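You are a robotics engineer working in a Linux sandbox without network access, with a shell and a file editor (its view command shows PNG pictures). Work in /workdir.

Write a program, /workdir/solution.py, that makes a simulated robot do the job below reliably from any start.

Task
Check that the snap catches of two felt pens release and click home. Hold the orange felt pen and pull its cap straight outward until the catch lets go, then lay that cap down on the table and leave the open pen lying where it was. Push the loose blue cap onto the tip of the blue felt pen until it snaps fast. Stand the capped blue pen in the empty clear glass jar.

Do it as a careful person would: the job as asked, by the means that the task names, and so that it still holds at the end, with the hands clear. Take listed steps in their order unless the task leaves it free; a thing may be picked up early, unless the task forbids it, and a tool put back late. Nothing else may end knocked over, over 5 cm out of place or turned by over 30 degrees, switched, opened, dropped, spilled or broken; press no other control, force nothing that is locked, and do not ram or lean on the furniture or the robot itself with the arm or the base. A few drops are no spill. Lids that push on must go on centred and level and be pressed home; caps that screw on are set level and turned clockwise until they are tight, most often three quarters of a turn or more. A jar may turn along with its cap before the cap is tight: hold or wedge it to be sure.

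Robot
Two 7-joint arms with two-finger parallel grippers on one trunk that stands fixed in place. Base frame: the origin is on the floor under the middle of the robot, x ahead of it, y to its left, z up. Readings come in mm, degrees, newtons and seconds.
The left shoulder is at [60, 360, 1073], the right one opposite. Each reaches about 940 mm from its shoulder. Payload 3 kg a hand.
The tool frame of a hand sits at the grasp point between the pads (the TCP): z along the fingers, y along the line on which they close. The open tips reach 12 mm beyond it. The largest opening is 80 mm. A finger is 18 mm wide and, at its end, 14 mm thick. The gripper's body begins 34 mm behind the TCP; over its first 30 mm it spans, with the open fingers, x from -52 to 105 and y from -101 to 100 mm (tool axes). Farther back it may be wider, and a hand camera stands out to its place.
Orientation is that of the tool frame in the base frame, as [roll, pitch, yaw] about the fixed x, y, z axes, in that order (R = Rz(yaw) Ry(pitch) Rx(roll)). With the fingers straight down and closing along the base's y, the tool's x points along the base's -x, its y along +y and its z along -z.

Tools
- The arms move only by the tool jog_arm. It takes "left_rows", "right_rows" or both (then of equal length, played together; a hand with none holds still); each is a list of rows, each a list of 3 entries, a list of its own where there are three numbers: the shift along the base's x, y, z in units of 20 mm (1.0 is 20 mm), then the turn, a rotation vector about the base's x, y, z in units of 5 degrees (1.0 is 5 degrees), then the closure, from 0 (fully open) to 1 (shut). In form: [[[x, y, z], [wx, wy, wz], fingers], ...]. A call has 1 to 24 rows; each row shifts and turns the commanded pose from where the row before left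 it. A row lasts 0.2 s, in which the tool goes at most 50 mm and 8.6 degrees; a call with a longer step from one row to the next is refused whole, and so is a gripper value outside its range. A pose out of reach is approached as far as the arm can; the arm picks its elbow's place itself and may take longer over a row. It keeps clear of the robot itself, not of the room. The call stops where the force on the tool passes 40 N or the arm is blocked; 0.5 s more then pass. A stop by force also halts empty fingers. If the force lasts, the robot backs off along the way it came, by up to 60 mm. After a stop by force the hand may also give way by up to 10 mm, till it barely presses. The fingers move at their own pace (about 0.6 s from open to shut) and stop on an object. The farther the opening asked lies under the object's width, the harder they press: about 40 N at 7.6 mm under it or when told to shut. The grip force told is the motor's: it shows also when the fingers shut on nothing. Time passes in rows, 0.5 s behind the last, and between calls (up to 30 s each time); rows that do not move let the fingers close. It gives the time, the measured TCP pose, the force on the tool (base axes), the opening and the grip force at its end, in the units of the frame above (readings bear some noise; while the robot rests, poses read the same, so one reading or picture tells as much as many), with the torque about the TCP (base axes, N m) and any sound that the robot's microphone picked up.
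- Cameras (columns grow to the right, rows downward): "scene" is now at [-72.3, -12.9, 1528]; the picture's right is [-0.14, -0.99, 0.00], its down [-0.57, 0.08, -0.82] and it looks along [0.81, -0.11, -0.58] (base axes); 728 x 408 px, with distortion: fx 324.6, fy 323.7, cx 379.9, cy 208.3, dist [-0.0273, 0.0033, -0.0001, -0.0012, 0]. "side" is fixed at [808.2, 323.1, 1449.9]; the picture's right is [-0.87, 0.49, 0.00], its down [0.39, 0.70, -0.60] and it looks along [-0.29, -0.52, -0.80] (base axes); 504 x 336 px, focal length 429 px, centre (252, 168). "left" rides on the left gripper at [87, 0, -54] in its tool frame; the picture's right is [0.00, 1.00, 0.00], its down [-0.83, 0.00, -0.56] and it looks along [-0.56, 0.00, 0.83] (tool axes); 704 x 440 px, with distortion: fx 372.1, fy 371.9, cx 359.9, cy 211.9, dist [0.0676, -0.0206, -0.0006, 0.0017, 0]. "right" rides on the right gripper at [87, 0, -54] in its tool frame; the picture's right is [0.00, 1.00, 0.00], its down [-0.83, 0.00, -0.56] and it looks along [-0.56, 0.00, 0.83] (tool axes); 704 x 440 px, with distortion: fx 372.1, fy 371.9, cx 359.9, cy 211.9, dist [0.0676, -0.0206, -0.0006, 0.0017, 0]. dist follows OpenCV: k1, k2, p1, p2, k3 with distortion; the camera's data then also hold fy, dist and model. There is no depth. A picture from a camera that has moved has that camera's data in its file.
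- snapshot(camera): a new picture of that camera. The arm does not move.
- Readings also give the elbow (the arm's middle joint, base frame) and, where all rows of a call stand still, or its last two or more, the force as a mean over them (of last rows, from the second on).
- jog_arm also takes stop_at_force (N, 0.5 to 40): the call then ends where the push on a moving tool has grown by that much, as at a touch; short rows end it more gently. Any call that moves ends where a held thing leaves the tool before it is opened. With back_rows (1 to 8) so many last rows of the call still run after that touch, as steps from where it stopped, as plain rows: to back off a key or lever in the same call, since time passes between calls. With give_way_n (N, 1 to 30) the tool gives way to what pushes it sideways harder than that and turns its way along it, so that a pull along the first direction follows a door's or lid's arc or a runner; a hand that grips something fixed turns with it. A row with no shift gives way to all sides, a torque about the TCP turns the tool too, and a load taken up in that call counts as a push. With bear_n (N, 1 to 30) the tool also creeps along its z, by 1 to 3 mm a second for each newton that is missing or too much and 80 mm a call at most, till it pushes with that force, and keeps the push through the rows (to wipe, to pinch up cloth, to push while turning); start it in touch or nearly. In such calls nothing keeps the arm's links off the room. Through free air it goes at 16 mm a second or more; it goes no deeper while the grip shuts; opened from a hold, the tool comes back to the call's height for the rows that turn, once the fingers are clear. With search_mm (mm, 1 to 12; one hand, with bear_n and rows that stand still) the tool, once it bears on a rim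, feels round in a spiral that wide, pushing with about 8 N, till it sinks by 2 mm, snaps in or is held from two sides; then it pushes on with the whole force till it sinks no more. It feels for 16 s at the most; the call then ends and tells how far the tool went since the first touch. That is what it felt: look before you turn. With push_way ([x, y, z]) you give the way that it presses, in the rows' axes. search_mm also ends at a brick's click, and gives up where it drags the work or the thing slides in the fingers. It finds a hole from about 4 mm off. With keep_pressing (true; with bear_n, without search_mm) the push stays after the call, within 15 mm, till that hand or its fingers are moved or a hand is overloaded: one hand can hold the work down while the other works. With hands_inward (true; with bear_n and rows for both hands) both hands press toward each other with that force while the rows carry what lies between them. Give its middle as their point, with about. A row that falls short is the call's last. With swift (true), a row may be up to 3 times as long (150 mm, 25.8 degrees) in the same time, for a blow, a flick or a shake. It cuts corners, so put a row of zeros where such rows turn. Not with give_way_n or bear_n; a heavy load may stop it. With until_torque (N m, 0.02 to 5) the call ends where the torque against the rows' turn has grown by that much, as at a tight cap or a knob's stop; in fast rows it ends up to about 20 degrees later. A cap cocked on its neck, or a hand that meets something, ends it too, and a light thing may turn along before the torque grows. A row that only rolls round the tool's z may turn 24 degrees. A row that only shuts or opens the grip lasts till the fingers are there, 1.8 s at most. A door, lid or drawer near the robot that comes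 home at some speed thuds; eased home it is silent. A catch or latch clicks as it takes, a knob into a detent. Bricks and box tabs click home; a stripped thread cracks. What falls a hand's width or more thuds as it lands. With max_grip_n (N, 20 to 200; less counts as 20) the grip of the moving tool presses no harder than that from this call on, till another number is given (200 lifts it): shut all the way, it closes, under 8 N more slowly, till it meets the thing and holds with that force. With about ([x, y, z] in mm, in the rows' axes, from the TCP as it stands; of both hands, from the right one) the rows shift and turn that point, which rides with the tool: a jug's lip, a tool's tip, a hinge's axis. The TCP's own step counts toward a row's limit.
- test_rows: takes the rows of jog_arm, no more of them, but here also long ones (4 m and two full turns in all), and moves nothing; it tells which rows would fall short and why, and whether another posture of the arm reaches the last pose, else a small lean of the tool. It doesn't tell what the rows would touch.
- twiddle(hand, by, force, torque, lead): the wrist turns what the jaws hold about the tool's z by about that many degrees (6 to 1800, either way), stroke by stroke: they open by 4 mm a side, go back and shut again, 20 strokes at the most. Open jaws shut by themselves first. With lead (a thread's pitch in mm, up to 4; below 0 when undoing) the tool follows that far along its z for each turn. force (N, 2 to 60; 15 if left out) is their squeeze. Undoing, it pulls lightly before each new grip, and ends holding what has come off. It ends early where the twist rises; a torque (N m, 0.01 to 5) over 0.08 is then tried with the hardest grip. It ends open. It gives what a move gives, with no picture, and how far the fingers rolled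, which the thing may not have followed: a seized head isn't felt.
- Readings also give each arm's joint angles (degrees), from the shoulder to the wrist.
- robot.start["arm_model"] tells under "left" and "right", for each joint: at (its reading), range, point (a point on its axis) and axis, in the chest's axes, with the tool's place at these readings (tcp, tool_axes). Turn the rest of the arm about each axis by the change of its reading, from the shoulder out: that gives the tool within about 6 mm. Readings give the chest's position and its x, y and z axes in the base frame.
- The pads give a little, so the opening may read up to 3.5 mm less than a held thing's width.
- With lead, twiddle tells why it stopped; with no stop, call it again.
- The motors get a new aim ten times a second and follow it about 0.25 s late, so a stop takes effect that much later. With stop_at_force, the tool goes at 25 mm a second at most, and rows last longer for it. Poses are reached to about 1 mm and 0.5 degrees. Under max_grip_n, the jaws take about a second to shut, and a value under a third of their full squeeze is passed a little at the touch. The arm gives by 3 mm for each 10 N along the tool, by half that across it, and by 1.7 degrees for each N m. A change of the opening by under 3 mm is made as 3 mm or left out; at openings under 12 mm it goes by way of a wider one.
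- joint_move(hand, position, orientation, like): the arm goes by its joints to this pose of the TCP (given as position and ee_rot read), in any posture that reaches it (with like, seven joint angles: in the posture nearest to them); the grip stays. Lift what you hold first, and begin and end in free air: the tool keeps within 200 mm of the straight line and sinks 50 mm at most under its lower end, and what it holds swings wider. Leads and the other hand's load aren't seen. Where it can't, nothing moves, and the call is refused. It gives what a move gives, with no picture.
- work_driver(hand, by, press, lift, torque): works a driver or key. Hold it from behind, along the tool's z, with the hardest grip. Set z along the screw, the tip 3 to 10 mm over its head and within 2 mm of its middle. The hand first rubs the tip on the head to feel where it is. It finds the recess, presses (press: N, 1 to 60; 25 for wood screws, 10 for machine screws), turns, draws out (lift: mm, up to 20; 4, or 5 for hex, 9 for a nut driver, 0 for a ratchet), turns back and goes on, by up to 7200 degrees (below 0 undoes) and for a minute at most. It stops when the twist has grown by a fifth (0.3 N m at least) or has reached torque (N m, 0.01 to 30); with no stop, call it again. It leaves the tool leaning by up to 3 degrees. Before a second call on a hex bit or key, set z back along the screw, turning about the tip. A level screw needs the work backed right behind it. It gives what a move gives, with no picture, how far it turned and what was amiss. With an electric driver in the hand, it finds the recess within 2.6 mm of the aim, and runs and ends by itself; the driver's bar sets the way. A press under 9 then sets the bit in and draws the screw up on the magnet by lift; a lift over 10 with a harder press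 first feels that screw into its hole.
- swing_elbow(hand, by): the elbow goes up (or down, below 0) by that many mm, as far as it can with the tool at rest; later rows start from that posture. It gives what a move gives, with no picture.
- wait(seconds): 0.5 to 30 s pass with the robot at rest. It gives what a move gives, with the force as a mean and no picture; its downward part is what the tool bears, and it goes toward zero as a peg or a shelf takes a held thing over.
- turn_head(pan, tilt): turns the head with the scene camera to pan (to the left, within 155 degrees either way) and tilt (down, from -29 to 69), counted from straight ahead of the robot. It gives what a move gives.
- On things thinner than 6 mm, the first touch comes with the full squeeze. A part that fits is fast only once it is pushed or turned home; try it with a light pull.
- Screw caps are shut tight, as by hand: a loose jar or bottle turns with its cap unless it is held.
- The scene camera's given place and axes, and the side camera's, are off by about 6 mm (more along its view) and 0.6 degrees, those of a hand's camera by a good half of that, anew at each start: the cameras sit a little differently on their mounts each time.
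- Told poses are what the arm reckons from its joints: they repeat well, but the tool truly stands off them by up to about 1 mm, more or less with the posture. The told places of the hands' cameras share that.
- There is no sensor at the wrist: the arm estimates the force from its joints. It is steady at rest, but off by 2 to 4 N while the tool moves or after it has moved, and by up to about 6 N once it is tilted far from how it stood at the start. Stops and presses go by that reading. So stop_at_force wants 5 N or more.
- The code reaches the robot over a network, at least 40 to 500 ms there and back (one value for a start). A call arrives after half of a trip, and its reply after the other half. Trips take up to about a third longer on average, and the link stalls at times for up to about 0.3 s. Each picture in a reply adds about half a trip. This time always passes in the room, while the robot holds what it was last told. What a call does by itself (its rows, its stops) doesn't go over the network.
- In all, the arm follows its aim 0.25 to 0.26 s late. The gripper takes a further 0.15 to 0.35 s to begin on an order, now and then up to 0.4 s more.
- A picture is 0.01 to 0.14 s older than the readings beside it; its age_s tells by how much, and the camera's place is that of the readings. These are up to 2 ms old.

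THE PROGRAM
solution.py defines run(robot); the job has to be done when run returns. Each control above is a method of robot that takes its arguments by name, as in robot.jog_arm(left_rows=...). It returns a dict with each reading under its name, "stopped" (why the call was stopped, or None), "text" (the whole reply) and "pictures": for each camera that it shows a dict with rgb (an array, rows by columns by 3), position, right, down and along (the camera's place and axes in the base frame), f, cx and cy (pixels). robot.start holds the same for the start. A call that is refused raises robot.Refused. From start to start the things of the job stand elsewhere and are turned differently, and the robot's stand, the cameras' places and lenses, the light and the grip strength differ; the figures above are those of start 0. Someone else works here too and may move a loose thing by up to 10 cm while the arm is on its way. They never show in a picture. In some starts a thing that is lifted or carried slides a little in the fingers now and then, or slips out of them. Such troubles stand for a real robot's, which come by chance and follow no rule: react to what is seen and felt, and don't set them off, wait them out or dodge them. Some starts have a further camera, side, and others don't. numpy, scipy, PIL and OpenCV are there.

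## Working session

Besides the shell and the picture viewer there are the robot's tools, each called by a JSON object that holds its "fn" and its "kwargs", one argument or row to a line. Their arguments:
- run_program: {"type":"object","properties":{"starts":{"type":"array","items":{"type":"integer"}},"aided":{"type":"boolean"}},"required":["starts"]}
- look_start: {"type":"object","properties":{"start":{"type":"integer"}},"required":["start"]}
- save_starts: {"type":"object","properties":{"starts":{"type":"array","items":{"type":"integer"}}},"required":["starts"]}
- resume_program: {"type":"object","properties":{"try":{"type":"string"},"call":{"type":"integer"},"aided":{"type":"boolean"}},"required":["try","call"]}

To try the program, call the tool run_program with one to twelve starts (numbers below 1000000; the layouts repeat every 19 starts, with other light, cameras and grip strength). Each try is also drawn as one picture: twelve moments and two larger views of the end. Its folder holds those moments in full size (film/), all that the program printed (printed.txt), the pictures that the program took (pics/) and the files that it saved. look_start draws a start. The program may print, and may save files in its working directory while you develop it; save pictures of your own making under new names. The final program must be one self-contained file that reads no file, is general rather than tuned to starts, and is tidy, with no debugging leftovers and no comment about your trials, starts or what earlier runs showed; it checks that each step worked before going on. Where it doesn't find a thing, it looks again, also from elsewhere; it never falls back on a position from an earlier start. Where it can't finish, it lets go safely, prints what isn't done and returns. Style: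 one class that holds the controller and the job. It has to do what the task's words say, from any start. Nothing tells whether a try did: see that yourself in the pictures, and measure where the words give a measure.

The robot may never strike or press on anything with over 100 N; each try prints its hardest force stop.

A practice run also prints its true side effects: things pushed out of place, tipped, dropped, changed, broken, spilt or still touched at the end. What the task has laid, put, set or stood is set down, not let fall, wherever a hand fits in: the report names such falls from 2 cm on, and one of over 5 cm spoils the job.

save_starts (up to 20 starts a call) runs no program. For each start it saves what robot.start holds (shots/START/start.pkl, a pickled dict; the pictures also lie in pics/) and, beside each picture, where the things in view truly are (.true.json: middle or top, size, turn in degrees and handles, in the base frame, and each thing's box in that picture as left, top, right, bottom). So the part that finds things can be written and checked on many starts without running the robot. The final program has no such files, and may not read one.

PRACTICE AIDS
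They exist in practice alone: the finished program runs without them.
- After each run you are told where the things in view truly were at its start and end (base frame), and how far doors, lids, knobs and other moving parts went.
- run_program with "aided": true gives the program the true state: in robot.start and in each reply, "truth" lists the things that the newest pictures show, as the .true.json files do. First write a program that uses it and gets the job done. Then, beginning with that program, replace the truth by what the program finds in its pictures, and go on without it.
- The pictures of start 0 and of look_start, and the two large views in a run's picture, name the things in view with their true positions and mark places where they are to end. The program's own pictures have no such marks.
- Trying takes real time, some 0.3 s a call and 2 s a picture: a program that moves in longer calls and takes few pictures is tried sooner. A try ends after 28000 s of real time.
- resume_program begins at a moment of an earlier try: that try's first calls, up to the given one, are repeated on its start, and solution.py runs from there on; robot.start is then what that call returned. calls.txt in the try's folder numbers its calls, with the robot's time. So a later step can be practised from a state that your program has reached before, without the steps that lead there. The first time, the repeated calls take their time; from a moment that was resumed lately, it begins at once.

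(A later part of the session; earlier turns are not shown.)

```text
126 cpu   26]    travel left to set the blue pen down cost 0.2 (min 0.2) [472.  65. 960.] z [-0.33 -0.12 -0.93] x [ 0.88  0.32 -0.36] d 476 bend 101 q7 -130 q [  55    9  -25  124   22   64 -143]
[ 191.0 #127 cpu   26]    inspect left blue pen sup 0.95 change [-0.2  0.1  0.2 -0.1  0.2  0. ] at [468.5  64.5 897.3] ax [ 0. -0.  1.] err [-2.5 -0.5 -1.7] (felt pen tilt 1 own 0.4)
[ 191.0 #127 cpu   26]    there True jar at [469.6  65.4 766.2] ax [-0.  0.  1.] err [1.6 1.4 3.7] table 719.3
[ 192.8 #129 cpu   26]    inspect left blue pen sup 0.95 change [-0. -0.  0. -0.  0.  0.] at [468.8  65.5 886.6] ax [ 0. -0.  1.] err [-3.2 -0.5 -1.4] (felt pen tilt 1 own 0.4)
[ 192.8 #129 cpu   26]    there True jar at [469.8  65.4 766.2] ax [-0.  0.  1.] err [1.8 1.4 3.7] table 719.3
[ 195.6 #131 cpu   26]    inspect left blue pen sup 0.97 change [-0. -0.  0. -0.  0.  0.] at [469.9  65.  850.7] ax [-0.01  0.    1.  ] err [-3.1  0.  -1.3] (felt pen tilt 1 own 0.6)
[ 195.6 #131 cpu   26]    there True jar at [470.4  65.6 765.5] ax [-0.  0.  1.] err [2.4 1.6 3. ] table 719.3
[ 198.4 #133 cpu   26]    inspect left blue pen sup 0.73 change [-0.1 -0.   0.  -0.   0.2  0. ] at [470.6  66.  811.5] ax [ 0. -0.  1.] err [-2.4 -0.  -1.5] (felt pen tilt 2 own 0.4)
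[ 198.4 #133 cpu   26]    there True jar at [470.6  65.8 764.8] ax [0. 0. 1.] err [2.6 1.8 2.3] table 719.3
[ 200.2 #134 cpu   26] >> lower left
[ 201.1 #136 cpu   27]    stopped stopped in row 13 (left hand): the force on the tool changed by as much as was asked; the commanded pose now lies on the row's line, as far along as the tool got heard None
[ 204.4 #136 cpu   27]    let go left [475.1  67.8 849.5] [-0.4, 0.5, -0.9] [470.9  66.  818.4]
[ 207.2 #138 cpu   27] >> survey
[ 212.1 #140 cpu   27]    travel left to a free place cost 4.7 (min 4.7) [ 203.  130. 1048.] z [-0. -0. -1.] x [-1.  0.  0.] d 258 bend 123 q7 58 q [ 39 -55  18 166  16  69  44]
[ 214.7 #143 cpu   27]    travel right to a free place cost 4.3 (min 4.3) [ 213. -129. 1048.] z [ 0. -0. -1.] x [-1.  0. -0.] d 262 bend 121 q7 57 q [ 74 -53 -16 165 -14  68  69]
[ 214.7 #144 cpu   27]    detect orange pen 1.0 at [318.2 153.6 726.7] ax [-1.   -0.04 -0.  ] err [ 3.2  4.6 -0.3] (felt pen tilt 90 own 90.0)
[ 214.7 #144 cpu   27]    detect orange cap 1.0 at [319.   51.8 726.7] ax [0.88 0.48 0.  ] err [ 3.   3.8 -1.3] (felt pen lid tilt 90 own 90.0)
[ 214.7 #144 cpu   28]    detect jar 0.79 at [465.2  66.4 764. ] ax [-0. -0.  1.] err [-2.8  2.4  1.5]
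The job is done.

start 3: the program ran to its end; ended at 198 s after 154 calls; force stops 0; side effects: none; picture: runs/009_start3/film.png
truly, at the start (base frame, mm): felt pen middle [716.0, 97.0, 727.0], turned -90.0 degrees; felt pen middle [716.0, -200.0, 727.0], turned -90.0 degrees; water jar top [845.0, -199.0, 724.0], turned -135.0 degrees; felt pen lid middle [665.0, 94.0, 728.0], turned -90.0 degrees; felt pen lid middle [700.0, -130.0, 739.0], turned -90.0 degrees; blank plywood gift tag middle [930.0, 118.0, 721.0], turned -90.0 degrees; scratch art board middle [942.0, 290.0, 721.0], turned -90.0 degrees
truly, at the end (base frame, mm): felt pen middle [716.0, 99.0, 727.0], turned -87.0 degrees; felt pen middle [842.0, -200.0, 788.0], turned 43.0 degrees; water jar top [845.0, -199.0, 724.0], turned -135.0 degrees; felt pen lid middle [842.0, -200.0, 840.0], turned -93.0 degrees; felt pen lid middle [698.0, -5.0, 728.0], turned -30.0 degrees; water jar middle [845.0, -199.0, 762.0], turned -135.0 degrees; blank plywood gift tag middle [930.0, 118.0, 721.0], turned -90.0 degrees; wooden disc middle [946.0, -202.0, 722.0], turned -90.0 degrees; craft stick frame middle [970.0, -50.0, 722.0], turned -90.0 degrees
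truly, parts that move: spin art machine on-off key slides from 0 (shut) to 4 (open) mm: -0 at the start, -0 to -0 on the way, -0 at the end; glue gun on-off key slides from 0 (shut) to 4 (open) mm: -0 at the start, -0 to -0 on the way, -0 at the end; spin art machine turntable turns from 0 (shut) to 360 (open) degrees: 0 at the start, 0 to 0 on the way, 0 at the end; glue gun trigger slides from 0 (shut) to 8 (open) mm: -0 at the start, -0 to -0 on the way, -0 at the end
t the blue pen down cost 0.3 (min 0.3) [ 846. -198.  956.] z [ 0.35  0.06 -0.94] x [-0.92 -0.16 -0.35] d 649 bend 59 q7 2 q [10 43  2 78 -4 38  4]
[ 174.5 #137 cpu   12]    inspect right blue pen sup 0.71 change [ 0.1 -0.1 -0.1 -0.1  0.2  0. ] at [ 845.  -198.5  896.9] ax [0. 0. 1.] err [ 0.  -0.5  1.9] (felt pen tilt 1 own 0.5)
[ 174.5 #137 cpu   12]    there True jar at [ 842.8 -199.1  767.5] ax [-0.  0.  1.] err [-2.2 -0.1  5. ] table 719.0
[ 176.3 #139 cpu   12]    inspect right blue pen sup 0.78 change [-0.1 -0.   0.1 -0.1 -0.2  0. ] at [ 843.1 -199.6  888.2] ax [-0.  0.  1.] err [ 0.1 -0.6  1.2] (felt pen tilt 1 own 0.4)
[ 176.3 #139 cpu   12]    there True jar at [ 842.8 -199.2  767.3] ax [-0.  0.  1.] err [-2.2 -0.2  4.8] table 719.0
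[ 179.2 #141 cpu   12]    inspect right blue pen sup 0.79 change [ 0. -0. -0.  0. -0. -0.] at [ 842.5 -199.8  851.8] ax [-0.  0.  1.] err [0.5 0.2 1.8] (felt pen tilt 1 own 0.4)
[ 179.2 #141 cpu   12]    there True jar at [ 842.6 -199.5  766.8] ax [-0. -0.  1.] err [-2.4 -0.5  4.3] table 719.0
[ 182.2 #143 cpu   13]    inspect right blue pen sup 0.54 change [-0.   0.   0.  -0.  -0.2  0. ] at [ 842.9 -199.3  812.3] ax [-0.   -0.01  1.  ] err [ 0.9 -0.3  1.3] (felt pen tilt 0 own 0.7)
[ 182.2 #143 cpu   13]    there True jar at [ 842.7 -199.8  765.5] ax [-0. -0.  1.] err [-2.3 -0.8  3. ] table 719.0
[ 184.2 #144 cpu   13] >> lower right
[ 185.1 #146 cpu   13]    stopped stopped in row 13 (right hand): the force on the tool changed by as much as was asked; the commanded pose now lies on the row's line, as far along as the tool got heard None
[ 188.6 #146 cpu   13]    let go right [ 844.4 -198.9  848.9] [-0.4, 0.5, 0.2] [ 842.9 -199.5  820.6]
[ 191.5 #148 cpu   13] >> survey
[ 194.6 #150 cpu   13]    travel left to a free place cost 0.0 (min 0.0) [606. 130. 986.] z [-0.  0. -1.] x [-1.  0.  0.] d 519 bend 89 q7 23 q [ -1  14  25 115  -7  53  28]
[ 197.5 #153 cpu   13]    travel right to a free place cost 0.0 (min 0.0) [ 616. -129.  987.] z [ 0. -0. -1.] x [-1.  0. -0.] d 528 bend 89 q7 23 q [ 19  14   3 113  -1  53  24]
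[ 197.5 #154 cpu   13]    detect orange pen 1.0 at [718.3 101.7 726.7] ax [-1.   -0.05 -0.  ] err [ 2.3  2.7 -0.3] (felt pen tilt 90 own 90.0)
[ 197.5 #154 cpu   13]    detect orange cap 1.0 at [699.3  -3.8 729.1] ax [ 0.52  0.85 -0.  ] err [1.3 1.2 1.1] (felt pen lid tilt 90 own 90.0)
[ 197.5 #154 cpu   14]    detect jar 0.81 at [ 846.8 -196.7  762.4] ax [-0. -0.  1.] err [ 1.8  2.3 -0.1]
The job is done.

start 4: the program ran to its end; ended at 168 s after 147 calls; force stops 0; side effects: felt pen is still touched; picture: runs/009_start4/film.png
truly, at the start (base frame, mm): felt pen middle [716.0, 97.0, 727.0], turned -90.0 degrees; felt pen middle [716.0, -200.0, 727.0], turned -90.0 degrees; water jar top [832.0, -90.0, 724.0], turned 62.0 degrees; felt pen lid middle [665.0, 94.0, 728.0], turned -90.0 degrees; felt pen lid middle [700.0, -130.0, 739.0], turned -90.0 degrees; water jar middle [832.0, -90.0, 762.0], turned 62.0 degrees; spin art machine on-off key middle [913.0, -421.0, 755.0], slid to -0.0 (shut 0.0, open 4.0)
truly, at the end (base frame, mm): felt pen middle [715.0, 99.0, 727.0], turned -87.0 degrees; felt pen middle [678.0, -446.0, 803.0], turned -90.0 degrees; water jar top [832.0, -90.0, 724.0], turned 62.0 degrees; felt pen lid middle [700.0, -130.0, 739.0], turned -90.0 degrees; felt pen lid middle [697.0, -4.0, 728.0], turned -29.0 degrees; water jar middle [832.0, -90.0, 762.0], turned 62.0 degrees; spin art machine on-off key middle [913.0, -421.0, 755.0], slid to -0.0 (shut 0.0, open 4.0); wooden disc middle [946.0, -202.0, 722.0], turned -90.0 degrees; craft stick frame middle [970.0, -50.0, 722.0], turned -90.0 degrees; spin art machine middle [1017.0, -405.0, 769.0], turned -90.0 degrees; spin art machine turntable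 middle [1035.0, -415.0, 758.0], turned to 0.0 degrees (shut 0.0, open 360.0); rechargeable cell middle [1035.0, -289.0, 768.0], turned -90.0 degrees; glue gun middle [1075.0, -56.0, 796.0], turned -90.0 degrees; wooden disc middle [1046.0, -202.0, 722.0], turned -90.0 degrees; spin art machine paint arm middle [1117.0, -532.0, 831.0], turned to 0.0 degrees (shut 0.0, open 90.0)
truly, parts that move: spin art machine on-off key slides from 0 (shut) to 4 (open) mm: -0 at the start, -0 to -0 on the way, -0 at the end; glue gun on-off key slides from 0 (shut) to 4 (open) mm: -0 at the start, -0 to -0 on the way, -0 at the end; spin art machine turntable turns from 0 (shut) to 360 (open) degrees: 0 at the start, 0 to 0 on the way, 0 at the end; glue gun trigger slides from 0 (shut) to 8 (open) mm: -0 at the start, -0 to -0 on the way, -0 at the end; spin art machine paint arm turns from 0 (shut) to 90 (open) degrees: 0 at the start, 0 to 0 on the way, 0 at the end
cpu   14]    travel left to the blue cap cost 13.2 (min 13.2) [ 684. -100.  836.] z [ 0.2  -0.28 -0.94] x [-0.52  0.78 -0.34] d 629 bend 51 q7 -25 q [ 23  51  15  85  -8  27 -18]
[ 152.1 #132 cpu   14]    there True blue cap at [ 704.8 -134.6  735.4] ax [-0.59  0.8  -0.  ] err [ 4.8 -4.6 -3.6] (felt pen lid tilt 0 own 90.0) table 720.2
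[ 153.8 #134 cpu   14]    travel left to the blue cap cost 12.2 (min 12.2) [ 689. -114.  786.] z [ 0.2  -0.27 -0.94] x [-0.56  0.76 -0.34] d 649 bend 48 q7 -22 q [ 26  59  13  78  -8  26 -15]
[ 153.8 #135 cpu   15]    there False blue cap at [ 704.8 -134.6  735.4] ax [-0.59  0.8  -0.  ] err [ 4.8 -4.6 -3.6] (felt pen lid tilt 0 own 90.0) table 720.2
Setback: the blue cap is not where it was.
[ 153.8 #135 cpu   15] >> free_hands
[ 153.8 #135 cpu   15]    let go left [ 689.5 -113.7  786.4] [1.1, -0.2, 0.7] 
[ 155.2 #136 cpu   15] >> survey
[ 157.6 #138 cpu   15]    travel left to a free place cost 0.0 (min 0.0) [615. 128. 994.] z [ 0.   -0.01 -1.  ] x [-1.  0. -0.] d 529 bend 89 q7 23 q [ 22  14   1 112   0  54  23]
[ 160.5 #141 cpu   15]    travel right to a free place cost 0.0 (min 0.0) [ 617. -138.  988.] z [-0. -0. -1.] x [-1.  0.  0.] d 527 bend 89 q7 22 q [ 22  14   0 113   0  53  22]
[ 160.5 #142 cpu   15]    detect orange pen 1.0 at [717.4 100.1 727.8] ax [-1.   -0.05 -0.  ] err [2.4 1.1 0.8] (felt pen tilt 90 own 90.0)
[ 160.5 #142 cpu   15]    detect orange cap 0.86 at [700.   -3.3 727.7] ax [ 0.5   0.87 -0.  ] err [ 3.   0.7 -0.3] (felt pen lid tilt 90 own 90.0)
[ 160.5 #142 cpu   16]    detect blue cap 1.0 at [ 709.8 -139.2  730.4] ax [-0.55  0.84 -0.  ] err [ 9.8 -9.2 -8.6] (felt pen lid tilt 0 own 90.0)
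[ 160.5 #142 cpu   16]    detect jar 0.7 at [830.6 -86.5 767.5] ax [-0.  0.  1.] err [-1.4  3.5  5. ]
[ 160.5 #142 cpu   16] >> push_cap_on
[ 160.5 #142 cpu   16] >> pick left blue cap
[ 165.1 #144 cpu   16]    travel right to a free place cost 0.0 (min 0.0) [ 703. -445.  810.] z [ 0.  0. -1.] x [-1.  0.  0.] d 563 bend 71 q7 -8 q [ -2  38  -6 104   6  38 -11]
[ 167.6 #146 cpu   17]    travel left to the blue cap cost 14.6 (min 14.6) [675. -86. 827.] z [ 0.28 -0.42 -0.87] x [-0.48  0.72 -0.5 ] d 595 bend 40 q7 -33 q [ 17  50  20  95  -6  10 -24]
[ 167.6 #147 cpu   17]    there False blue cap at [ 709.6 -138.8  731.1] ax [-0.55  0.84 -0.  ] err [ 9.6 -8.8 -7.9] (felt pen lid tilt 0 own 90.0) table 720.2
Setback: the blue cap is not where it was.
Not done: snapping the blue cap on; standing the blue pen in the jar.

start 5: the program ran to its end; ended at 145 s after 129 calls; force stops 0; side effects: none; picture: runs/009_start5/film.png
truly, at the start (base frame, mm): felt pen middle [716.0, 147.0, 727.0], turned -90.0 degrees; felt pen middle [716.0, -150.0, 727.0], turned -90.0 degrees; water jar top [822.0, 60.0, 724.0], turned -42.0 degrees; felt pen lid middle [665.0, 144.0, 728.0], turned -90.0 degrees; felt pen lid middle [700.0, -80.0, 739.0], turned -90.0 degrees; water jar middle [822.0, 60.0, 762.0], turned -42.0 degrees; blank plywood gift tag middle [930.0, 168.0, 721.0], turned -90.0 degrees; spin art machine on-off key middle [913.0, -371.0, 755.0], slid to -0.0 (shut 0.0, open 4.0)
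truly, at the end (base frame, mm): felt pen middle [714.0, 149.0, 727.0], turned -87.0 degrees; felt pen middle [819.0, 61.0, 788.0], turned -61.0 degrees; water jar top [822.0, 60.0, 724.0], turned -42.0 degrees; felt pen lid middle [819.0, 61.0, 840.0], turned -47.0 degrees; felt pen lid middle [697.0, -14.0, 728.0], turned -30.0 degrees; water jar middle [822.0, 60.0, 762.0], turned -42.0 degrees; blank plywood gift tag middle [930.0, 168.0, 721.0], turned -90.0 degrees; wooden disc middle [946.0, -152.0, 722.0], turned -90.0 degrees
truly, parts that move: spin art machine on-off key slides from 0 (shut) to 4 (open) mm: -0 at the start, -0 to -0 on the way, -0 at the end; glue gun on-off key slides from 0 (shut) to 4 (open) mm: -0 at the start, -0 to -0 on the way, -0 at the end; spin art machine turntable turns from 0 (shut) to 360 (open) degrees: 0 at the start, 0 to 0 on the way, 0 at the end
 travel left to set the blue pen down cost 0.3 (min 0.3) [810.  64. 960.] z [ 0.35 -0.12 -0.93] x [-0.87  0.31 -0.37] d 649 bend 58 q7 3 q [ 15  43   8  78 -10  37   8]
[ 124.6 #112 cpu    9]    inspect left blue pen sup 0.95 change [ 0.3 -0.1 -0.3  0.1 -0.3 -0.1] at [813.2  62.3 897.4] ax [-0.01  0.01  1.  ] err [ 2.2 -0.7 -0.6] (felt pen tilt 2 own 0.9)
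[ 124.6 #112 cpu    9]    there True jar at [819.1  60.3 767.6] ax [-0.  0.  1.] err [-2.9  0.3  5.1] table 719.6
[ 126.2 #114 cpu    9]    inspect left blue pen sup 0.98 change [-0.   0.   0.   0.1 -0.  -0. ] at [819.1  60.  887.9] ax [-0.  0.  1.] err [ 2.1 -1.  -1.1] (felt pen tilt 1 own 0.4)
[ 126.2 #114 cpu    9]    there True jar at [819.3  60.3 767. ] ax [-0.  0.  1.] err [-2.7  0.3  4.5] table 719.6
[ 128.9 #116 cpu    9]    inspect left blue pen sup 0.95 change [ 0.  -0.1 -0.  -0.   0.   0. ] at [819.1  60.3 852.4] ax [-0.  0.  1.] err [ 2.1 -0.7 -0.6] (felt pen tilt 1 own 0.4)
[ 128.9 #116 cpu    9]    there True jar at [819.4  60.7 766.7] ax [-0.  0.  1.] err [-2.6  0.7  4.2] table 719.6
[ 131.7 #118 cpu   10]    inspect left blue pen sup 0.61 change [-0.2  0.   0.1  0.   0.2 -0. ] at [819.2  60.  812. ] ax [0. 0. 1.] err [ 2.2 -1.  -1. ] (felt pen tilt 1 own 0.5)
[ 131.7 #118 cpu   10]    there True jar at [819.1  60.7 765.7] ax [-0.  0.  1.] err [-2.9  0.7  3.2] table 719.6
[ 133.3 #119 cpu   10] >> lower left
[ 134.1 #121 cpu   10]    stopped stopped in row 17 (left hand): the force on the tool changed by as much as was asked; the commanded pose now lies on the row's line, as far along as the tool got heard None
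[ 138.1 #121 cpu   10]    let go left [816.3  61.1 849.5] [-1.0, -1.4, -0.2] [819.9  60.2 818.8]
[ 141.0 #123 cpu   10] >> survey
[ 142.9 #125 cpu   10]    travel left to a free place cost 0.0 (min 0.0) [600. 132. 987.] z [ 0. -0. -1.] x [-1.  0. -0.] d 512 bend 89 q7 23 q [ 16  12   7 117  -2  52  24]
[ 144.7 #128 cpu   10]    travel right to a free place cost 0.0 (min 0.0) [ 609. -128.  987.] z [-0. -0. -1.] x [-1.    0.01  0.  ] d 523 bend 89 q7 23 q [ 19  13   4 114  -1  53  24]
[ 144.7 #129 cpu   10]    detect orange pen 1.0 at [715.1 147.9 727.5] ax [-1.   -0.06 -0.  ] err [ 1.1 -1.1  0.5] (felt pen tilt 90 own 90.0)
[ 144.7 #129 cpu   10]    detect orange cap 0.89 at [698.4 -14.9 727.6] ax [0.48 0.88 0.  ] err [ 1.4 -0.9 -0.4] (felt pen lid tilt 90 own 90.0)
[ 144.7 #129 cpu   11]    detect jar 0.79 at [817.6  56.  767.2] ax [-0. -0.  1.] err [-4.4 -4.   4.7]
The job is done.

start 6: the program ran to its end; ended at 158 s after 130 calls; force stops 0; side effects: none; picture: runs/009_start6/film.png
truly, at the start (base frame, mm): felt pen middle [716.0, 146.0, 727.0], turned -90.0 degrees; felt pen middle [716.0, -150.0, 727.0], turned -90.0 degrees; water jar top [814.0, 17.0, 724.0], turned -39.0 degrees; felt pen lid middle [700.0, -80.0, 739.0], turned -90.0 degrees; felt pen lid middle [665.0, 144.0, 728.0], turned -90.0 degrees; scratch art board middle [942.0, 340.0, 721.0], turned -90.0 degrees; water jar middle [814.0, 17.0, 762.0], turned -39.0 degrees; blank plywood gift tag middle [930.0, 168.0, 721.0], turned -90.0 degrees
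truly, at the end (base frame, mm): felt pen middle [715.0, 149.0, 727.0], turned -87.0 degrees; felt pen middle [811.0, 18.0, 788.0], turned -60.0 degrees; water jar top [814.0, 17.0, 724.0], turned -39.0 degrees; felt pen lid middle [811.0, 18.0, 840.0], turned -77.0 degrees; felt pen lid middle [698.0, -13.0, 728.0], turned 60.0 degrees; water jar middle [814.0, 17.0, 762.0], turned -39.0 degrees; blank plywood gift tag middle [930.0, 168.0, 721.0], turned -90.0 degrees; wooden disc middle [946.0, -152.0, 722.0], turned -90.0 degrees
truly, parts that move: spin art machine on-off key slides from 0 (shut) to 4 (open) mm: -0 at the start, -0 to -0 on the way, -0 at the end; glue gun on-off key slides from 0 (shut) to 4 (open) mm: -0 at the start, -0 to -0 on the way, -0 at the end; spin art machine turntable turns from 0 (shut) to 360 (open) degrees: 0 at the start, 0 to 0 on the way, 0 at the end; glue gun trigger slides from 0 (shut) to 8 (open) mm: -0 at the start, -0 to -0 on the way, -0 at the end
    9]    travel left to set the blue pen down cost 0.6 (min 0.6) [804.  19. 959.] z [ 0.32 -0.12 -0.94] x [-0.88  0.32 -0.34] d 667 bend 60 q7 6 q [ 15  48  15  70 -17  44  14]
[ 138.1 #113 cpu    9]    inspect left blue pen sup 1.00 change [ 0.4 -0.  -0.5  0.1 -0.2 -0. ] at [805.3  19.2 899.2] ax [-0.01  0.    1.  ] err [1.3 0.2 0.2] (felt pen tilt 1 own 0.6)
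[ 138.1 #113 cpu    9]    there True jar at [812.3  18.6 767.4] ax [-0. -0.  1.] err [-1.7  1.6  4.9] table 720.4
[ 139.9 #115 cpu   10]    inspect left blue pen sup 1.00 change [ 0.4 -0.  -0.5  0.  -0.2 -0. ] at [811.1  19.2 887.6] ax [-0.  0.  1.] err [1.1 0.2 0.6] (felt pen tilt 1 own 0.4)
[ 139.9 #115 cpu   10]    there True jar at [812.2  18.6 767.7] ax [-0. -0.  1.] err [-1.8  1.6  5.2] table 720.4
[ 142.4 #117 cpu   10]    inspect left blue pen sup 0.97 change [ 0. -0. -0. -0.  0.  0.] at [812.9  18.2 853.9] ax [-0.  0.  1.] err [0.9 0.2 0.9] (felt pen tilt 1 own 0.4)
[ 142.4 #117 cpu   10]    there True jar at [812.1  18.3 766.5] ax [-0. -0.  1.] err [-1.9  1.3  4. ] table 720.4
[ 145.3 #119 cpu   10]    inspect left blue pen sup 0.84 change [-0.1  0.   0.1  0.1 -0.1 -0. ] at [812.1  18.9 810.8] ax [-0.  0.  1.] err [1.1 0.9 0.8] (felt pen tilt 1 own 0.4)
[ 145.3 #119 cpu   10]    there True jar at [811.6  18.8 765.7] ax [-0. -0.  1.] err [-2.4  1.8  3.2] table 720.4
[ 146.8 #120 cpu   10] >> lower left
[ 147.7 #122 cpu   10]    stopped stopped in row 13 (left hand): the force on the tool changed by as much as was asked; the commanded pose now lies on the row's line, as far along as the tool got heard None
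[ 150.9 #122 cpu   10]    let go left [811.6  18.9 848.4] [2.0, 0.5, -0.5] [811.8  19.  820.5]
[ 153.8 #124 cpu   10] >> survey
[ 156.0 #126 cpu   10]    travel left to a free place cost 0.0 (min 0.0) [600. 131. 988.] z [-0. -0. -1.] x [-1.   -0.01  0.  ] d 513 bend 89 q7 23 q [  8  12  15 116  -4  52  26]
[ 158.2 #129 cpu   10]    travel right to a free place cost 0.0 (min 0.0) [ 609. -129.  989.] z [ 0.   -0.01 -1.  ] x [-1.  0. -0.] d 523 bend 89 q7 23 q [ 16  13   7 114  -2  53  24]
[ 158.2 #130 cpu   11]    detect orange pen 1.0 at [718.3 148.4 727.3] ax [-1.   -0.04  0.  ] err [ 3.3 -0.6  0.3] (felt pen tilt 90 own 90.0)
[ 158.2 #130 cpu   11]    detect orange cap 1.0 at [699.2 -14.5 730. ] ax [-0.86  0.51 -0.  ] err [ 1.2 -1.5  2. ] (felt pen lid tilt 90 own 90.0)
[ 158.2 #130 cpu   11]    detect jar 0.66 at [814.3  14.6 763. ] ax [-0. -0.  1.] err [ 0.3 -2.4  0.5]
The job is done.

start 7: the program ran to its end; ended at 179 s after 128 calls; force stops 0; side effects: none; picture: runs/009_start7/film.png
truly, at the start (base frame, mm): felt pen middle [716.0, 147.0, 727.0], turned -90.0 degrees; felt pen middle [716.0, -150.0, 727.0], turned -90.0 degrees; water jar top [772.0, -63.0, 724.0], turned 65.0 degrees; felt pen lid middle [665.0, 144.0, 728.0], turned -90.0 degrees; felt pen lid middle [700.0, -80.0, 739.0], turned -90.0 degrees; water jar middle [772.0, -63.0, 762.0], turned 65.0 degrees; spin art machine on-off key middle [913.0, -371.0, 755.0], slid to -0.0 (shut 0.0, open 4.0)
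truly, at the end (base frame, mm): felt pen middle [714.0, 149.0, 727.0], turned -87.0 degrees; felt pen middle [771.0, -60.0, 788.0], turned -131.0 degrees; water jar top [772.0, -63.0, 724.0], turned 65.0 degrees; felt pen lid middle [771.0, -60.0, 839.0], turned -109.0 degrees; felt pen lid middle [667.0, 27.0, 728.0], turned -179.0 degrees; water jar middle [772.0, -63.0, 762.0], turned 65.0 degrees; blank plywood gift tag middle [930.0, 168.0, 721.0], turned -90.0 degrees; wooden disc middle [946.0, -152.0, 722.0], turned -90.0 degrees
truly, parts that move: spin art machine on-off key slides from 0 (shut) to 4 (open) mm: -0 at the start, -0 to -0 on the way, -0 at the end; glue gun on-off key slides from 0 (shut) to 4 (open) mm: -0 at the start, -0 to -0 on the way, -0 at the end; spin art machine turntable turns from 0 (shut) to 360 (open) degrees: 0 at the start, 0 to 0 on the way, 0 at the end; glue gun trigger slides from 0 (shut) to 8 (open) mm: -0 at the start, -0 to -0 on the way, -0 at the end
0.] z [-0.01  0.   -1.  ] x [-1.    0.    0.01] d 548 bend 80 q7 0 q [ -8  27   9 108  -5  46   4]
[ 154.3 #110 cpu    9]    travel left to set the blue pen down cost 0.9 (min 0.9) [777. -68. 954.] z [ 0.33 -0.39 -0.86] x [-0.56  0.65 -0.51] d 658 bend 49 q7 -27 q [ 13  50  24  74 -10  30 -18]
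[ 154.3 #111 cpu    9]    inspect left blue pen sup 0.90 change [-0.1  0.1  0.1 -0.2  0.   0.1] at [771.  -61.4 899.1] ax [-0. -0.  1.] err [0.  0.6 2.1] (felt pen tilt 1 own 0.5)
[ 156.8 #113 cpu    9]    inspect left blue pen sup 0.94 change [-0.  0.  0. -0.  0.  0.] at [771.8 -61.8 883.8] ax [-0. -0.  1.] err [-0.2  1.2  1.8] (felt pen tilt 1 own 0.5)
[ 156.8 #113 cpu    9]    there True jar at [770.2 -60.4 767.1] ax [-0.  0.  1.] err [-1.8  2.6  4.6] table 720.1
[ 159.7 #115 cpu    9]    inspect left blue pen sup 0.93 change [ 0.  0. -0. -0. -0.  0.] at [770.2 -60.9 852.4] ax [-0.  0.  1.] err [0.2 1.1 2.4] (felt pen tilt 0 own 0.5)
[ 159.7 #115 cpu    9]    there True jar at [770.5 -60.6 766.7] ax [-0.  0.  1.] err [-1.5  2.4  4.2] table 720.1
[ 163.0 #117 cpu    9]    inspect left blue pen sup 0.80 change [ 0.4  0.  -0.2 -0.   0.3  0. ] at [770.1 -59.4 811.9] ax [ 0.01 -0.01  1.  ] err [0.1 1.6 1.9] (felt pen tilt 0 own 0.7)
[ 163.0 #117 cpu    9]    there True jar at [770.  -59.5 766.3] ax [-0.  0.  1.] err [-2.   3.5  3.8] table 720.1
[ 165.1 #118 cpu    9] >> lower left
[ 166.1 #120 cpu   10]    stopped stopped in row 13 (left hand): the force on the tool changed by as much as was asked; the commanded pose now lies on the row's line, as far along as the tool got heard None
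[ 169.5 #120 cpu   10]    let go left [776.6 -66.3 845.4] [0.7, -1.2, 0.2] [770.8 -59.4 821.6]
[ 172.8 #122 cpu   10] >> survey
[ 175.5 #124 cpu   10]    travel left to a free place cost 0.0 (min 0.0) [599. 130. 988.] z [ 0.01 -0.   -1.  ] x [-1.    0.   -0.01] d 512 bend 89 q7 23 q [ 13  12  10 117  -3  52  25]
[ 178.5 #127 cpu   10]    travel right to a free place cost 0.0 (min 0.0) [ 609. -129.  990.] z [-0. -0. -1.] x [-1.  0.  0.] d 523 bend 89 q7 23 q [  7  14  16 114  -5  53  26]
[ 178.5 #128 cpu   10]    detect orange pen 1.0 at [715.7 152.2 726.9] ax [-1.   -0.06  0.  ] err [ 1.7  3.2 -0.1] (felt pen tilt 90 own 90.0)
[ 178.5 #128 cpu   10]    detect orange cap 1.0 at [669.   25.8 729.1] ax [-0.03  1.    0.  ] err [ 2.  -1.2  1.1] (felt pen lid tilt 90 own 90.0)
[ 178.5 #128 cpu   11]    detect jar 0.92 at [768.2 -63.  767.1] ax [-0. -0.  1.] err [-3.8 -0.   4.6]
The job is done.

start 8: the program ran to its end; ended at 194 s after 145 calls; force stops 0; side effects: none; picture: runs/009_start8/film.png
truly, at the start (base frame, mm): felt pen middle [666.0, 146.0, 727.0], turned -90.0 degrees; felt pen middle [666.0, -150.0, 727.0], turned -90.0 degrees; water jar top [698.0, 12.0, 724.0], turned -19.0 degrees; felt pen lid middle [650.0, -80.0, 739.0], turned -90.0 degrees; felt pen lid middle [615.0, 144.0, 728.0], turned -90.0 degrees; spin art machine on-off key middle [863.0, -371.0, 755.0], slid to -0.0 (shut 0.0, open 4.0); water jar middle [698.0, 12.0, 762.0], turned -19.0 degrees; wooden disc middle [896.0, -152.0, 722.0], turned -90.0 degrees; rechargeable cell middle [985.0, -239.0, 768.0], turned -90.0 degrees; spin art machine turntable middle [985.0, -365.0, 758.0], turned to 0.0 degrees (shut 0.0, open 360.0); spin art machine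 middle [967.0, -356.0, 769.0], turned -90.0 degrees
truly, at the end (base frame, mm): felt pen middle [672.0, 150.0, 727.0], turned -87.0 degrees; felt pen middle [698.0, 9.0, 788.0], turned 20.0 degrees; water jar top [698.0, 12.0, 724.0], turned -19.0 degrees; felt pen lid middle [698.0, 9.0, 840.0], turned -13.0 degrees; felt pen lid middle [629.0, 82.0, 728.0], turned -90.0 degrees; water jar middle [698.0, 12.0, 762.0], turned -19.0 degrees; blank plywood gift tag middle [880.0, 168.0, 721.0], turned -90.0 degrees; wooden disc middle [896.0, -152.0, 722.0], turned -90.0 degrees; spin art machine on-off key middle [863.0, -371.0, 755.0], slid to -0.0 (shut 0.0, open 4.0)
truly, parts that move: spin art machine on-off key slides from 0 (shut) to 4 (open) mm: -0 at the start, -0 to -0 on the way, -0 at the end; spin art machine turntable turns from 0 (shut) to 360 (open) degrees: 0 at the start, 0 to 0 on the way, 0 at the end; glue gun trigger slides from 0 (shut) to 8 (open) mm: -0 at the start, -0 to -0 on the way, -0 at the end; glue gun on-off key slides from 0 (shut) to 4 (open) mm: -0 at the start, -0 to -0 on the way, -0 at the end
t to set the blue pen down cost 0.1 (min 0.1) [692.  11. 962.] z [ 0.01  0.17 -0.99] x [ 0.   -0.99 -0.17] d 633 bend 79 q7 -63 q [ -1  44  40  83 -22  57 -50]
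[ 170.6 #128 cpu   12]    inspect right blue pen sup 0.91 change [ 0.3 -0.  -0.3 -0.  -0.2  0. ] at [691.6  13.1 901.4] ax [-0. -0.  1.] err [-1.4  1.1  1.4] (felt pen tilt 1 own 0.5)
[ 170.6 #128 cpu   12]    there True jar at [696.6  10.  769.1] ax [-0.  0.  1.] err [-1.4 -2.   6.6] table 718.9
[ 172.5 #130 cpu   12]    inspect right blue pen sup 0.98 change [ 0.1  0.  -0.1 -0.  -0.   0. ] at [696.6  10.  889.3] ax [-0.   -0.01  1.  ] err [-0.4  1.   2.3] (felt pen tilt 1 own 0.5)
[ 172.5 #130 cpu   12]    there True jar at [697.   10.  768.8] ax [-0.  0.  1.] err [-1.  -2.   6.3] table 718.9
[ 175.3 #132 cpu   12]    inspect right blue pen sup 0.93 change [ 0.1  0.  -0.1 -0.  -0.   0. ] at [696.3   9.4 854.2] ax [0.01 0.   1.  ] err [-0.7  1.4  2.2] (felt pen tilt 0 own 0.6)
[ 175.3 #132 cpu   12]    there True jar at [697.1   9.8 767.9] ax [-0. -0.  1.] err [-0.9 -2.2  5.4] table 718.9
[ 178.4 #134 cpu   12]    inspect right blue pen sup 0.88 change [-0.  0.  0.  0. -0. -0.] at [696.9   9.8 812.9] ax [0. 0. 1.] err [-1.1  0.8  1.9] (felt pen tilt 0 own 0.4)
[ 178.4 #134 cpu   12]    there True jar at [697.4   9.6 766.8] ax [ 0. -0.  1.] err [-0.6 -2.4  4.3] table 718.9
[ 181.0 #135 cpu   12] >> lower right
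[ 181.9 #137 cpu   12]    stopped stopped in row 14 (right hand): the force on the tool changed by as much as was asked; the commanded pose now lies on the row's line, as far along as the tool got heard None
[ 185.4 #137 cpu   12]    let go right [697.6   8.4 849.9] [-1.0, -0.4, -1.3] [697.6   9.9 820.9]
[ 188.2 #139 cpu   12] >> survey
[ 191.6 #141 cpu   12]    travel right to a free place cost 0.0 (min 0.0) [ 548. -141.  974.] z [ 0.    0.01 -1.  ] x [-1.   -0.01 -0.  ] d 459 bend 89 q7 24 q [ -5   6  30 128  -4  47  26]
[ 194.1 #144 cpu   13]    travel left to a free place cost 0.0 (min 0.0) [550. 120. 978.] z [ 0.  0. -1.] x [-1. -0. -0.] d 471 bend 89 q7 26 q [-23   9  50 125 -10  49  33]
[ 194.1 #145 cpu   13]    detect orange pen 1.0 at [670.8 150.2 726. ] ax [-1.   -0.05  0.  ] err [-1.2  0.2 -1. ] (felt pen tilt 90 own 90.0)
[ 194.1 #145 cpu   13]    detect orange cap 1.0 at [631.2  86.5 728.3] ax [-1.    0.03 -0.  ] err [2.2 4.5 0.3] (felt pen lid tilt 90 own 90.0)
[ 194.1 #145 cpu   14]    detect jar 0.86 at [691.8  13.1 764.8] ax [-0.  0.  1.] err [-6.2  1.1  2.3]
The job is done.

start 9: the program ran to its end; ended at 198 s after 155 calls; force stops 0; side effects: none; picture: runs/009_start9/film.png
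truly, at the start (base frame, mm): felt pen middle [666.0, 146.0, 727.0], turned -90.0 degrees; felt pen middle [666.0, -150.0, 727.0], turned -90.0 degrees; water jar top [788.0, 45.0, 724.0], turned 91.0 degrees; felt pen lid middle [615.0, 144.0, 728.0], turned -90.0 degrees; felt pen lid middle [650.0, -80.0, 739.0], turned -90.0 degrees; water jar middle [788.0, 45.0, 762.0], turned 91.0 degrees
truly, at the end (base frame, mm): felt pen middle [665.0, 149.0, 727.0], turned -87.0 degrees; felt pen middle [785.0, 45.0, 788.0], turned -39.0 degrees; water jar top [788.0, 45.0, 724.0], turned 91.0 degrees; felt pen lid middle [785.0, 45.0, 840.0], turned 1.0 degrees; felt pen lid middle [665.0, 26.0, 728.0], turned -60.0 degrees; water jar middle [788.0, 45.0, 762.0], turned 91.0 degrees; blank plywood gift tag middle [880.0, 168.0, 721.0], turned -90.0 degrees; wooden disc middle [896.0, -152.0, 722.0], turned -90.0 degrees
truly, parts that move: spin art machine on-off key slides from 0 (shut) to 4 (open) mm: -0 at the start, -0 to -0 on the way, -0 at the end; glue gun on-off key slides from 0 (shut) to 4 (open) mm: -0 at the start, -0 to -0 on the way, -0 at the end; spin art machine paint arm turns from 0 (shut) to 90 (open) degrees: 0 at the start, 0 to 0 on the way, 0 at the end; spin art machine turntable turns from 0 (shut) to 360 (open) degrees: 0 at the start, 0 to 0 on the way, 0 at the end; glue gun trigger slides from 0 (shut) to 8 (open) mm: -0 at the start, -0 to -0 on the way, -0 at the end
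cpu   12]    travel left to set the blue pen down cost 0.2 (min 0.2) [778.  39. 966.] z [ 0.35 -0.   -0.94] x [-0.94  0.   -0.35] d 640 bend 63 q7 29 q [ -1  47  37  79 -46  49  49]
[ 176.8 #138 cpu   12]    inspect left blue pen sup 0.95 change [-0.2  0.1  0.1 -0.1  0.   0. ] at [781.3  40.3 905.6] ax [-0.  0.  1.] err [-1.7  1.3 -2.4] (felt pen tilt 1 own 0.5)
[ 176.8 #138 cpu   12]    there True jar at [782.8  47.7 764.2] ax [-0. -0.  1.] err [-5.2  2.7  1.7] table 720.7
[ 179.0 #140 cpu   12]    inspect left blue pen sup 1.00 change [ 0.  0. -0. -0.  0.  0.] at [782.4  48.  884.6] ax [ 0. -0.  1.] err [-0.6  1.  -2.4] (felt pen tilt 1 own 0.5)
[ 179.0 #140 cpu   12]    there True jar at [783.6  47.5 763. ] ax [-0. -0.  1.] err [-4.4  2.5  0.5] table 720.7
[ 181.8 #142 cpu   12]    inspect left blue pen sup 0.94 change [ 0.  0.  0.  0. -0. -0.] at [783.   48.1 848.5] ax [-0. -0.  1.] err [-1.   1.1 -2.5] (felt pen tilt 1 own 0.4)
[ 181.8 #142 cpu   12]    there True jar at [783.4  46.9 761.8] ax [-0. -0.  1.] err [-4.6  1.9 -0.7] table 720.7
[ 184.8 #144 cpu   13]    inspect left blue pen sup 0.84 change [-0.2 -0.   0.2 -0.   0.1  0. ] at [785.   46.7 806.8] ax [-0. -0.  1.] err [-1.   1.7 -3.2] (felt pen tilt 1 own 0.4)
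[ 184.8 #144 cpu   13]    there True jar at [783.7  46.2 760.7] ax [-0. -0.  1.] err [-4.3  1.2 -1.8] table 720.7
[ 186.5 #145 cpu   13] >> lower left
[ 187.4 #147 cpu   13]    stopped stopped in row 12 (left hand): the force on the tool changed by as much as was asked; the commanded pose now lies on the row's line, as far along as the tool got heard None
[ 190.6 #147 cpu   13]    let go left [781.1  46.  845.6] [0.0, 0.2, -0.6] [783.6  46.1 816.9]
[ 193.6 #149 cpu   13] >> survey
[ 195.8 #151 cpu   13]    travel left to a free place cost 0.0 (min 0.0) [556. 124. 988.] z [ 0.01 -0.01 -1.  ] x [-1.   -0.   -0.01] d 474 bend 90 q7 26 q [-32  11  59 124 -12  50  34]
[ 198.1 #154 cpu   13]    travel right to a free place cost 0.0 (min 0.0) [ 556. -121.  984.] z [ 0. -0. -1.] x [-1.  0. -0.] d 477 bend 90 q7 26 q [ 24   6   2 124   0  49  26]
[ 198.1 #155 cpu   13]    detect orange pen 1.0 at [661.9 150.6 726.9] ax [-1.   -0.04  0.  ] err [-3.1  1.6 -0.1] (felt pen tilt 90 own 90.0)
[ 198.1 #155 cpu   13]    detect orange cap 1.0 at [660.2  28.6 728.6] ax [0.85 0.53 0.  ] err [-4.8  2.6  0.6] (felt pen lid tilt 90 own 90.0)
[ 198.1 #155 cpu   14]    detect jar 0.8 at [788.1  44.1 764. ] ax [-0. -0.  1.] err [ 0.1 -0.9  1.5]
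The job is done.

start 10: the program ran to its end; ended at 259 s after 199 calls; force stops 0; side effects: felt pen was pushed out of place; felt pen is still touched; picture: runs/009_start10/film.png
truly, at the start (base frame, mm): felt pen middle [666.0, 197.0, 727.0], turned -90.0 degrees; felt pen middle [666.0, -100.0, 727.0], turned -90.0 degrees; water jar top [681.0, 110.0, 724.0], turned -144.0 degrees; felt pen lid middle [615.0, 194.0, 728.0], turned -90.0 degrees; water jar middle [681.0, 110.0, 762.0], turned -144.0 degrees; felt pen lid middle [650.0, -30.0, 739.0], turned -90.0 degrees; spin art machine on-off key middle [863.0, -321.0, 755.0], slid to -0.0 (shut 0.0, open 4.0); blank plywood gift tag middle [880.0, 218.0, 721.0], turned -90.0 degrees; scratch art board middle [892.0, 390.0, 721.0], turned -90.0 degrees
truly, at the end (base frame, mm): felt pen middle [607.0, 24.0, 772.0], turned -179.0 degrees; felt pen middle [666.0, -100.0, 727.0], turned -90.0 degrees; water jar top [681.0, 110.0, 724.0], turned -144.0 degrees; felt pen lid middle [650.0, -30.0, 739.0], turned -90.0 degrees; water jar middle [681.0, 110.0, 762.0], turned -144.0 degrees; felt pen lid middle [670.0, 260.0, 728.0], turned -60.0 degrees; spin art machine on-off key middle [863.0, -321.0, 755.0], slid to -0.0 (shut 0.0, open 4.0); wooden disc middle [896.0, -102.0, 722.0], turned -90.0 degrees; craft stick frame middle [920.0, 50.0, 722.0], turned -90.0 degrees; rechargeable cell middle [985.0, -189.0, 768.0], turned -90.0 degrees; spin art machine middle [967.0, -305.0, 769.0], turned -90.0 degrees; spin art machine turntable middle [985.0, -315.0, 758.0], turned to 0.0 degrees (shut 0.0, open 360.0); wooden disc middle [996.0, -102.0, 722.0], turned -90.0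 degrees; glue gun middle [1025.0, 44.0, 796.0], turned -90.0 degrees; ink pad middle [972.0, 218.0, 726.0], turned -90.0 degrees
truly, parts that move: spin art machine on-off key slides from 0 (shut) to 4 (open) mm: -0 at the start, -0 to -0 on the way, -0 at the end; spin art machine turntable turns from 0 (shut) to 360 (open) degrees: 0 at the start, 0 to 0 on the way, 0 at the end; glue gun on-off key slides from 0 (shut) to 4 (open) mm: -0 at the start, -0 to -0 on the way, -0 at the end
n orange pen
[ 225.9 #175 cpu   27] >> put_down right
[ 231.9 #177 cpu   27]    travel left to a free place cost 0.0 (min 0.0) [647. 298. 901.] z [-0.  0. -1.] x [-1. -0.  0.] d 504 bend 80 q7 6 q [-16  22  22 118 -12  42  14]
[ 235.1 #179 cpu   27]    travel right to set the orange pen down cost 3.5 (min 3.5) [608.  10. 780.] z [ 0.   -0.02 -1.  ] x [ 0.   -1.    0.02] d 581 bend 69 q7 -55 q [ 19  45  16  99 -20  39 -44]
[ 235.1 #180 cpu   28]    inspect right orange pen sup 0.76 change [-0.4 -0.   0.8 -0.  -0.4  0.1] at [608.9  25.9 771.8] ax [0.   1.   0.01] err [0.9 1.9 0.8] (felt pen tilt 92 own 89.5)
[ 236.4 #181 cpu   28] >> lower right
[ 238.3 #183 cpu   28]    stopped stopped in row 10 (right hand): the force on the tool changed by as much as was asked; the commanded pose now lies on the row's line, as far along as the tool got heard None
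[ 240.9 #183 cpu   28]    let go right [608.2   8.8 736. ] [0.4, 0.7, 2.3] [607.8  57.  727.2]
[ 243.5 #186 cpu   28]    there True orange pen at [608.6  24.1 727. ] ax [-0.01  1.    0.  ] err [ 0.6  0.1 -0. ] (felt pen tilt 90 own 90.0) table 720.1
[ 243.5 #186 cpu   28] >> pick left orange pen
[ 247.1 #188 cpu   28]    travel right to a free place cost 0.0 (min 0.0) [ 647. -234.  900.] z [-0. -0. -1.] x [-1.  0.  0.] d 514 bend 80 q7 12 q [ 12  22   1 116  -1  42  13]
[ 250.7 #190 cpu   28]    travel left to the orange pen cost 32.2 (min 32.2) [609.  16. 833.] z [ 0.  0. -1.] x [-0.01  1.    0.  ] d 561 bend 73 q7 -57 q [  0  42  36 103 -34  46 -37]
[ 250.7 #191 cpu   28]    there True orange pen at [607.5  23.1 726.2] ax [-0.02  1.    0.  ] err [-0.5 -0.9 -0.8] (felt pen tilt 90 own 90.0) table 720.0
[ 252.5 #193 cpu   28]    travel left to the orange pen cost 31.7 (min 31.7) [607.  15. 778.] z [-0.   -0.01 -1.  ] x [-0.02  1.   -0.01] d 566 bend 68 q7 -57 q [  2  48  32 102 -37  41 -35]
[ 252.5 #194 cpu   28]    there True orange pen at [607.6  23.1 726.7] ax [-0.02  1.    0.  ] err [-0.4 -0.9 -0.3] (felt pen tilt 90 own 90.0) table 719.2
[ 257.4 #197 cpu   28]    seized left 12.5 31.5 off [-0.1 -0.9 -0.5  0.1 -0.4  0. ]
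[ 258.9 #199 cpu   28]    inspect left orange pen sup 0.80 change [ 0.  -0.5 -0.5 -0.   0.1 -0.2] at [607.5  22.7 771.7] ax [-0.02  1.    0.  ] err [ 0.5 -1.3 -0.3] (felt pen tilt 90 own 89.8)
[ 258.9 #199 cpu   28] >> put_down left
Setback: the left hand found no way to set the orange pen down.
Not done: laying the orange pen back; snapping the blue cap on; standing the blue pen in the jar.

start 11: the program ran to its end; ended at 169 s after 147 calls; force stops 0; side effects: none; picture: runs/009_start11/film.png
truly, at the start (base frame, mm): felt pen middle [666.0, 146.0, 727.0], turned -90.0 degrees; felt pen middle [666.0, -150.0, 727.0], turned -90.0 degrees; water jar top [638.0, 12.0, 724.0], turned 167.0 degrees; felt pen lid middle [615.0, 144.0, 728.0], turned -90.0 degrees; felt pen lid middle [650.0, -80.0, 739.0], turned -90.0 degrees; water jar middle [638.0, 12.0, 762.0], turned 167.0 degrees; spin art machine on-off key middle [863.0, -371.0, 755.0], slid to -0.0 (shut 0.0, open 4.0); wooden disc middle [896.0, -152.0, 722.0], turned -90.0 degrees; rechargeable cell middle [985.0, -239.0, 768.0], turned -90.0 degrees; spin art machine turntable middle [985.0, -365.0, 758.0], turned to 0.0 degrees (shut 0.0, open 360.0); spin art machine middle [967.0, -356.0, 769.0], turned -90.0 degrees; wooden disc middle [996.0, -152.0, 722.0], turned -90.0 degrees; craft stick frame middle [920.0, 0.0, 722.0], turned -90.0 degrees
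truly, at the end (base frame, mm): felt pen middle [666.0, 146.0, 727.0], turned -87.0 degrees; felt pen middle [635.0, 11.0, 788.0], turned 153.0 degrees; water jar top [638.0, 12.0, 724.0], turned 167.0 degrees; felt pen lid middle [636.0, 11.0, 840.0], turned 73.0 degrees; water jar middle [638.0, 12.0, 762.0], turned 167.0 degrees; felt pen lid middle [728.0, 25.0, 728.0], turned 60.0 degrees; blank plywood gift tag middle [880.0, 168.0, 721.0], turned -90.0 degrees; wooden disc middle [896.0, -152.0, 722.0], turned -90.0 degrees
truly, parts that move: spin art machine on-off key slides from 0 (shut) to 4 (open) mm: -0 at the start, -0 to -0 on the way, -0 at the end; spin art machine turntable turns from 0 (shut) to 360 (open) degrees: 0 at the start, 0 to 0 on the way, 0 at the end; glue gun on-off key slides from 0 (shut) to 4 (open) mm: -0 at the start, -0 to -0 on the way, -0 at the end; spin art machine paint arm turns from 0 (shut) to 90 (open) degrees: 0 at the start, 0 to 0 on the way, 0 at the end; glue gun trigger slides from 0 (shut) to 8 (open) mm: -0 at the start, -0 to -0 on the way, -0 at the end
   travel left to set the blue pen down cost 0.1 (min 0.1) [636.  13. 960.] z [-0.15 -0.05 -0.99] x [-0.93 -0.34  0.16] d 616 bend 91 q7 48 q [20 32 11 89  1 66 49]
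[ 149.3 #130 cpu   13]    inspect left blue pen sup 0.92 change [ 0.2  0.1 -0.2 -0.1 -0.1 -0. ] at [636.7  12.3 898.7] ax [-0. -0.  1.] err [ 0.7  0.3 -1.3] (felt pen tilt 1 own 0.4)
[ 149.3 #130 cpu   13]    there True jar at [635.7  11.2 768.1] ax [-0. -0.  1.] err [-2.3 -0.8  5.6] table 719.3
[ 150.7 #132 cpu   13]    inspect left blue pen sup 0.87 change [-0.1 -0.   0.2 -0.   0.1 -0. ] at [635.4  10.6 888.5] ax [-0.  0.  1.] err [ 0.4 -0.4 -1.5] (felt pen tilt 1 own 0.4)
[ 150.7 #132 cpu   13]    there True jar at [635.8  11.1 768. ] ax [-0. -0.  1.] err [-2.2 -0.9  5.5] table 719.3
[ 153.2 #134 cpu   13]    inspect left blue pen sup 0.87 change [-0.1  0.   0.1 -0.1  0.  -0. ] at [636.4  11.3 853.5] ax [ 0.01 -0.    1.  ] err [ 1.4  0.3 -1.5] (felt pen tilt 0 own 0.6)
[ 153.2 #134 cpu   13]    there True jar at [636.   11.3 766.8] ax [-0. -0.  1.] err [-2.  -0.7  4.3] table 719.3
[ 156.0 #136 cpu   14]    inspect left blue pen sup 0.88 change [-0.1  0.   0.1 -0.   0.  -0. ] at [636.   11.2 812.2] ax [-0.  0.  1.] err [ 1.   0.2 -1.8] (felt pen tilt 1 own 0.4)
[ 156.0 #136 cpu   14]    there True jar at [635.9  11.2 765.6] ax [-0. -0.  1.] err [-2.1 -0.8  3.1] table 719.3
[ 157.4 #137 cpu   14] >> lower left
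[ 158.2 #139 cpu   14]    stopped stopped in row 15 (left hand): the force on the tool changed by as much as was asked; the commanded pose now lies on the row's line, as far along as the tool got heard None
[ 161.8 #139 cpu   14]    let go left [635.5  10.7 848.5] [0.2, -1.3, 0.6] [636.4  10.7 818.3]
[ 164.6 #141 cpu   14] >> survey
[ 166.8 #143 cpu   14]    travel left to a free place cost 0.0 (min 0.0) [546. 119. 974.] z [ 0.  0. -1.] x [-1. -0. -0.] d 467 bend 89 q7 27 q [ 15   6  11 126  -2  48  28]
[ 168.5 #146 cpu   14]    travel right to a free place cost 0.0 (min 0.0) [ 548. -139.  978.] z [ 0. -0. -1.] x [-1. -0.  0.] d 462 bend 90 q7 24 q [ 13   5  12 128  -1  48  25]
[ 168.5 #147 cpu   14]    detect orange pen 1.0 at [666.3 146.3 726.5] ax [-1.   -0.06  0.  ] err [ 0.3  0.3 -0.5] (felt pen tilt 90 own 90.0)
[ 168.5 #147 cpu   14]    detect orange cap 0.73 at [1072.4  137.   727.1] ax [ 1.    0.03 -0.  ] err [344.4 112.   -0.9] (felt pen lid tilt 90 own 90.0)
[ 168.5 #147 cpu   15]    detect jar 0.86 at [634.1  14.1 767.2] ax [-0.  0.  1.] err [-3.9  2.1  4.7]
The job is done.
```

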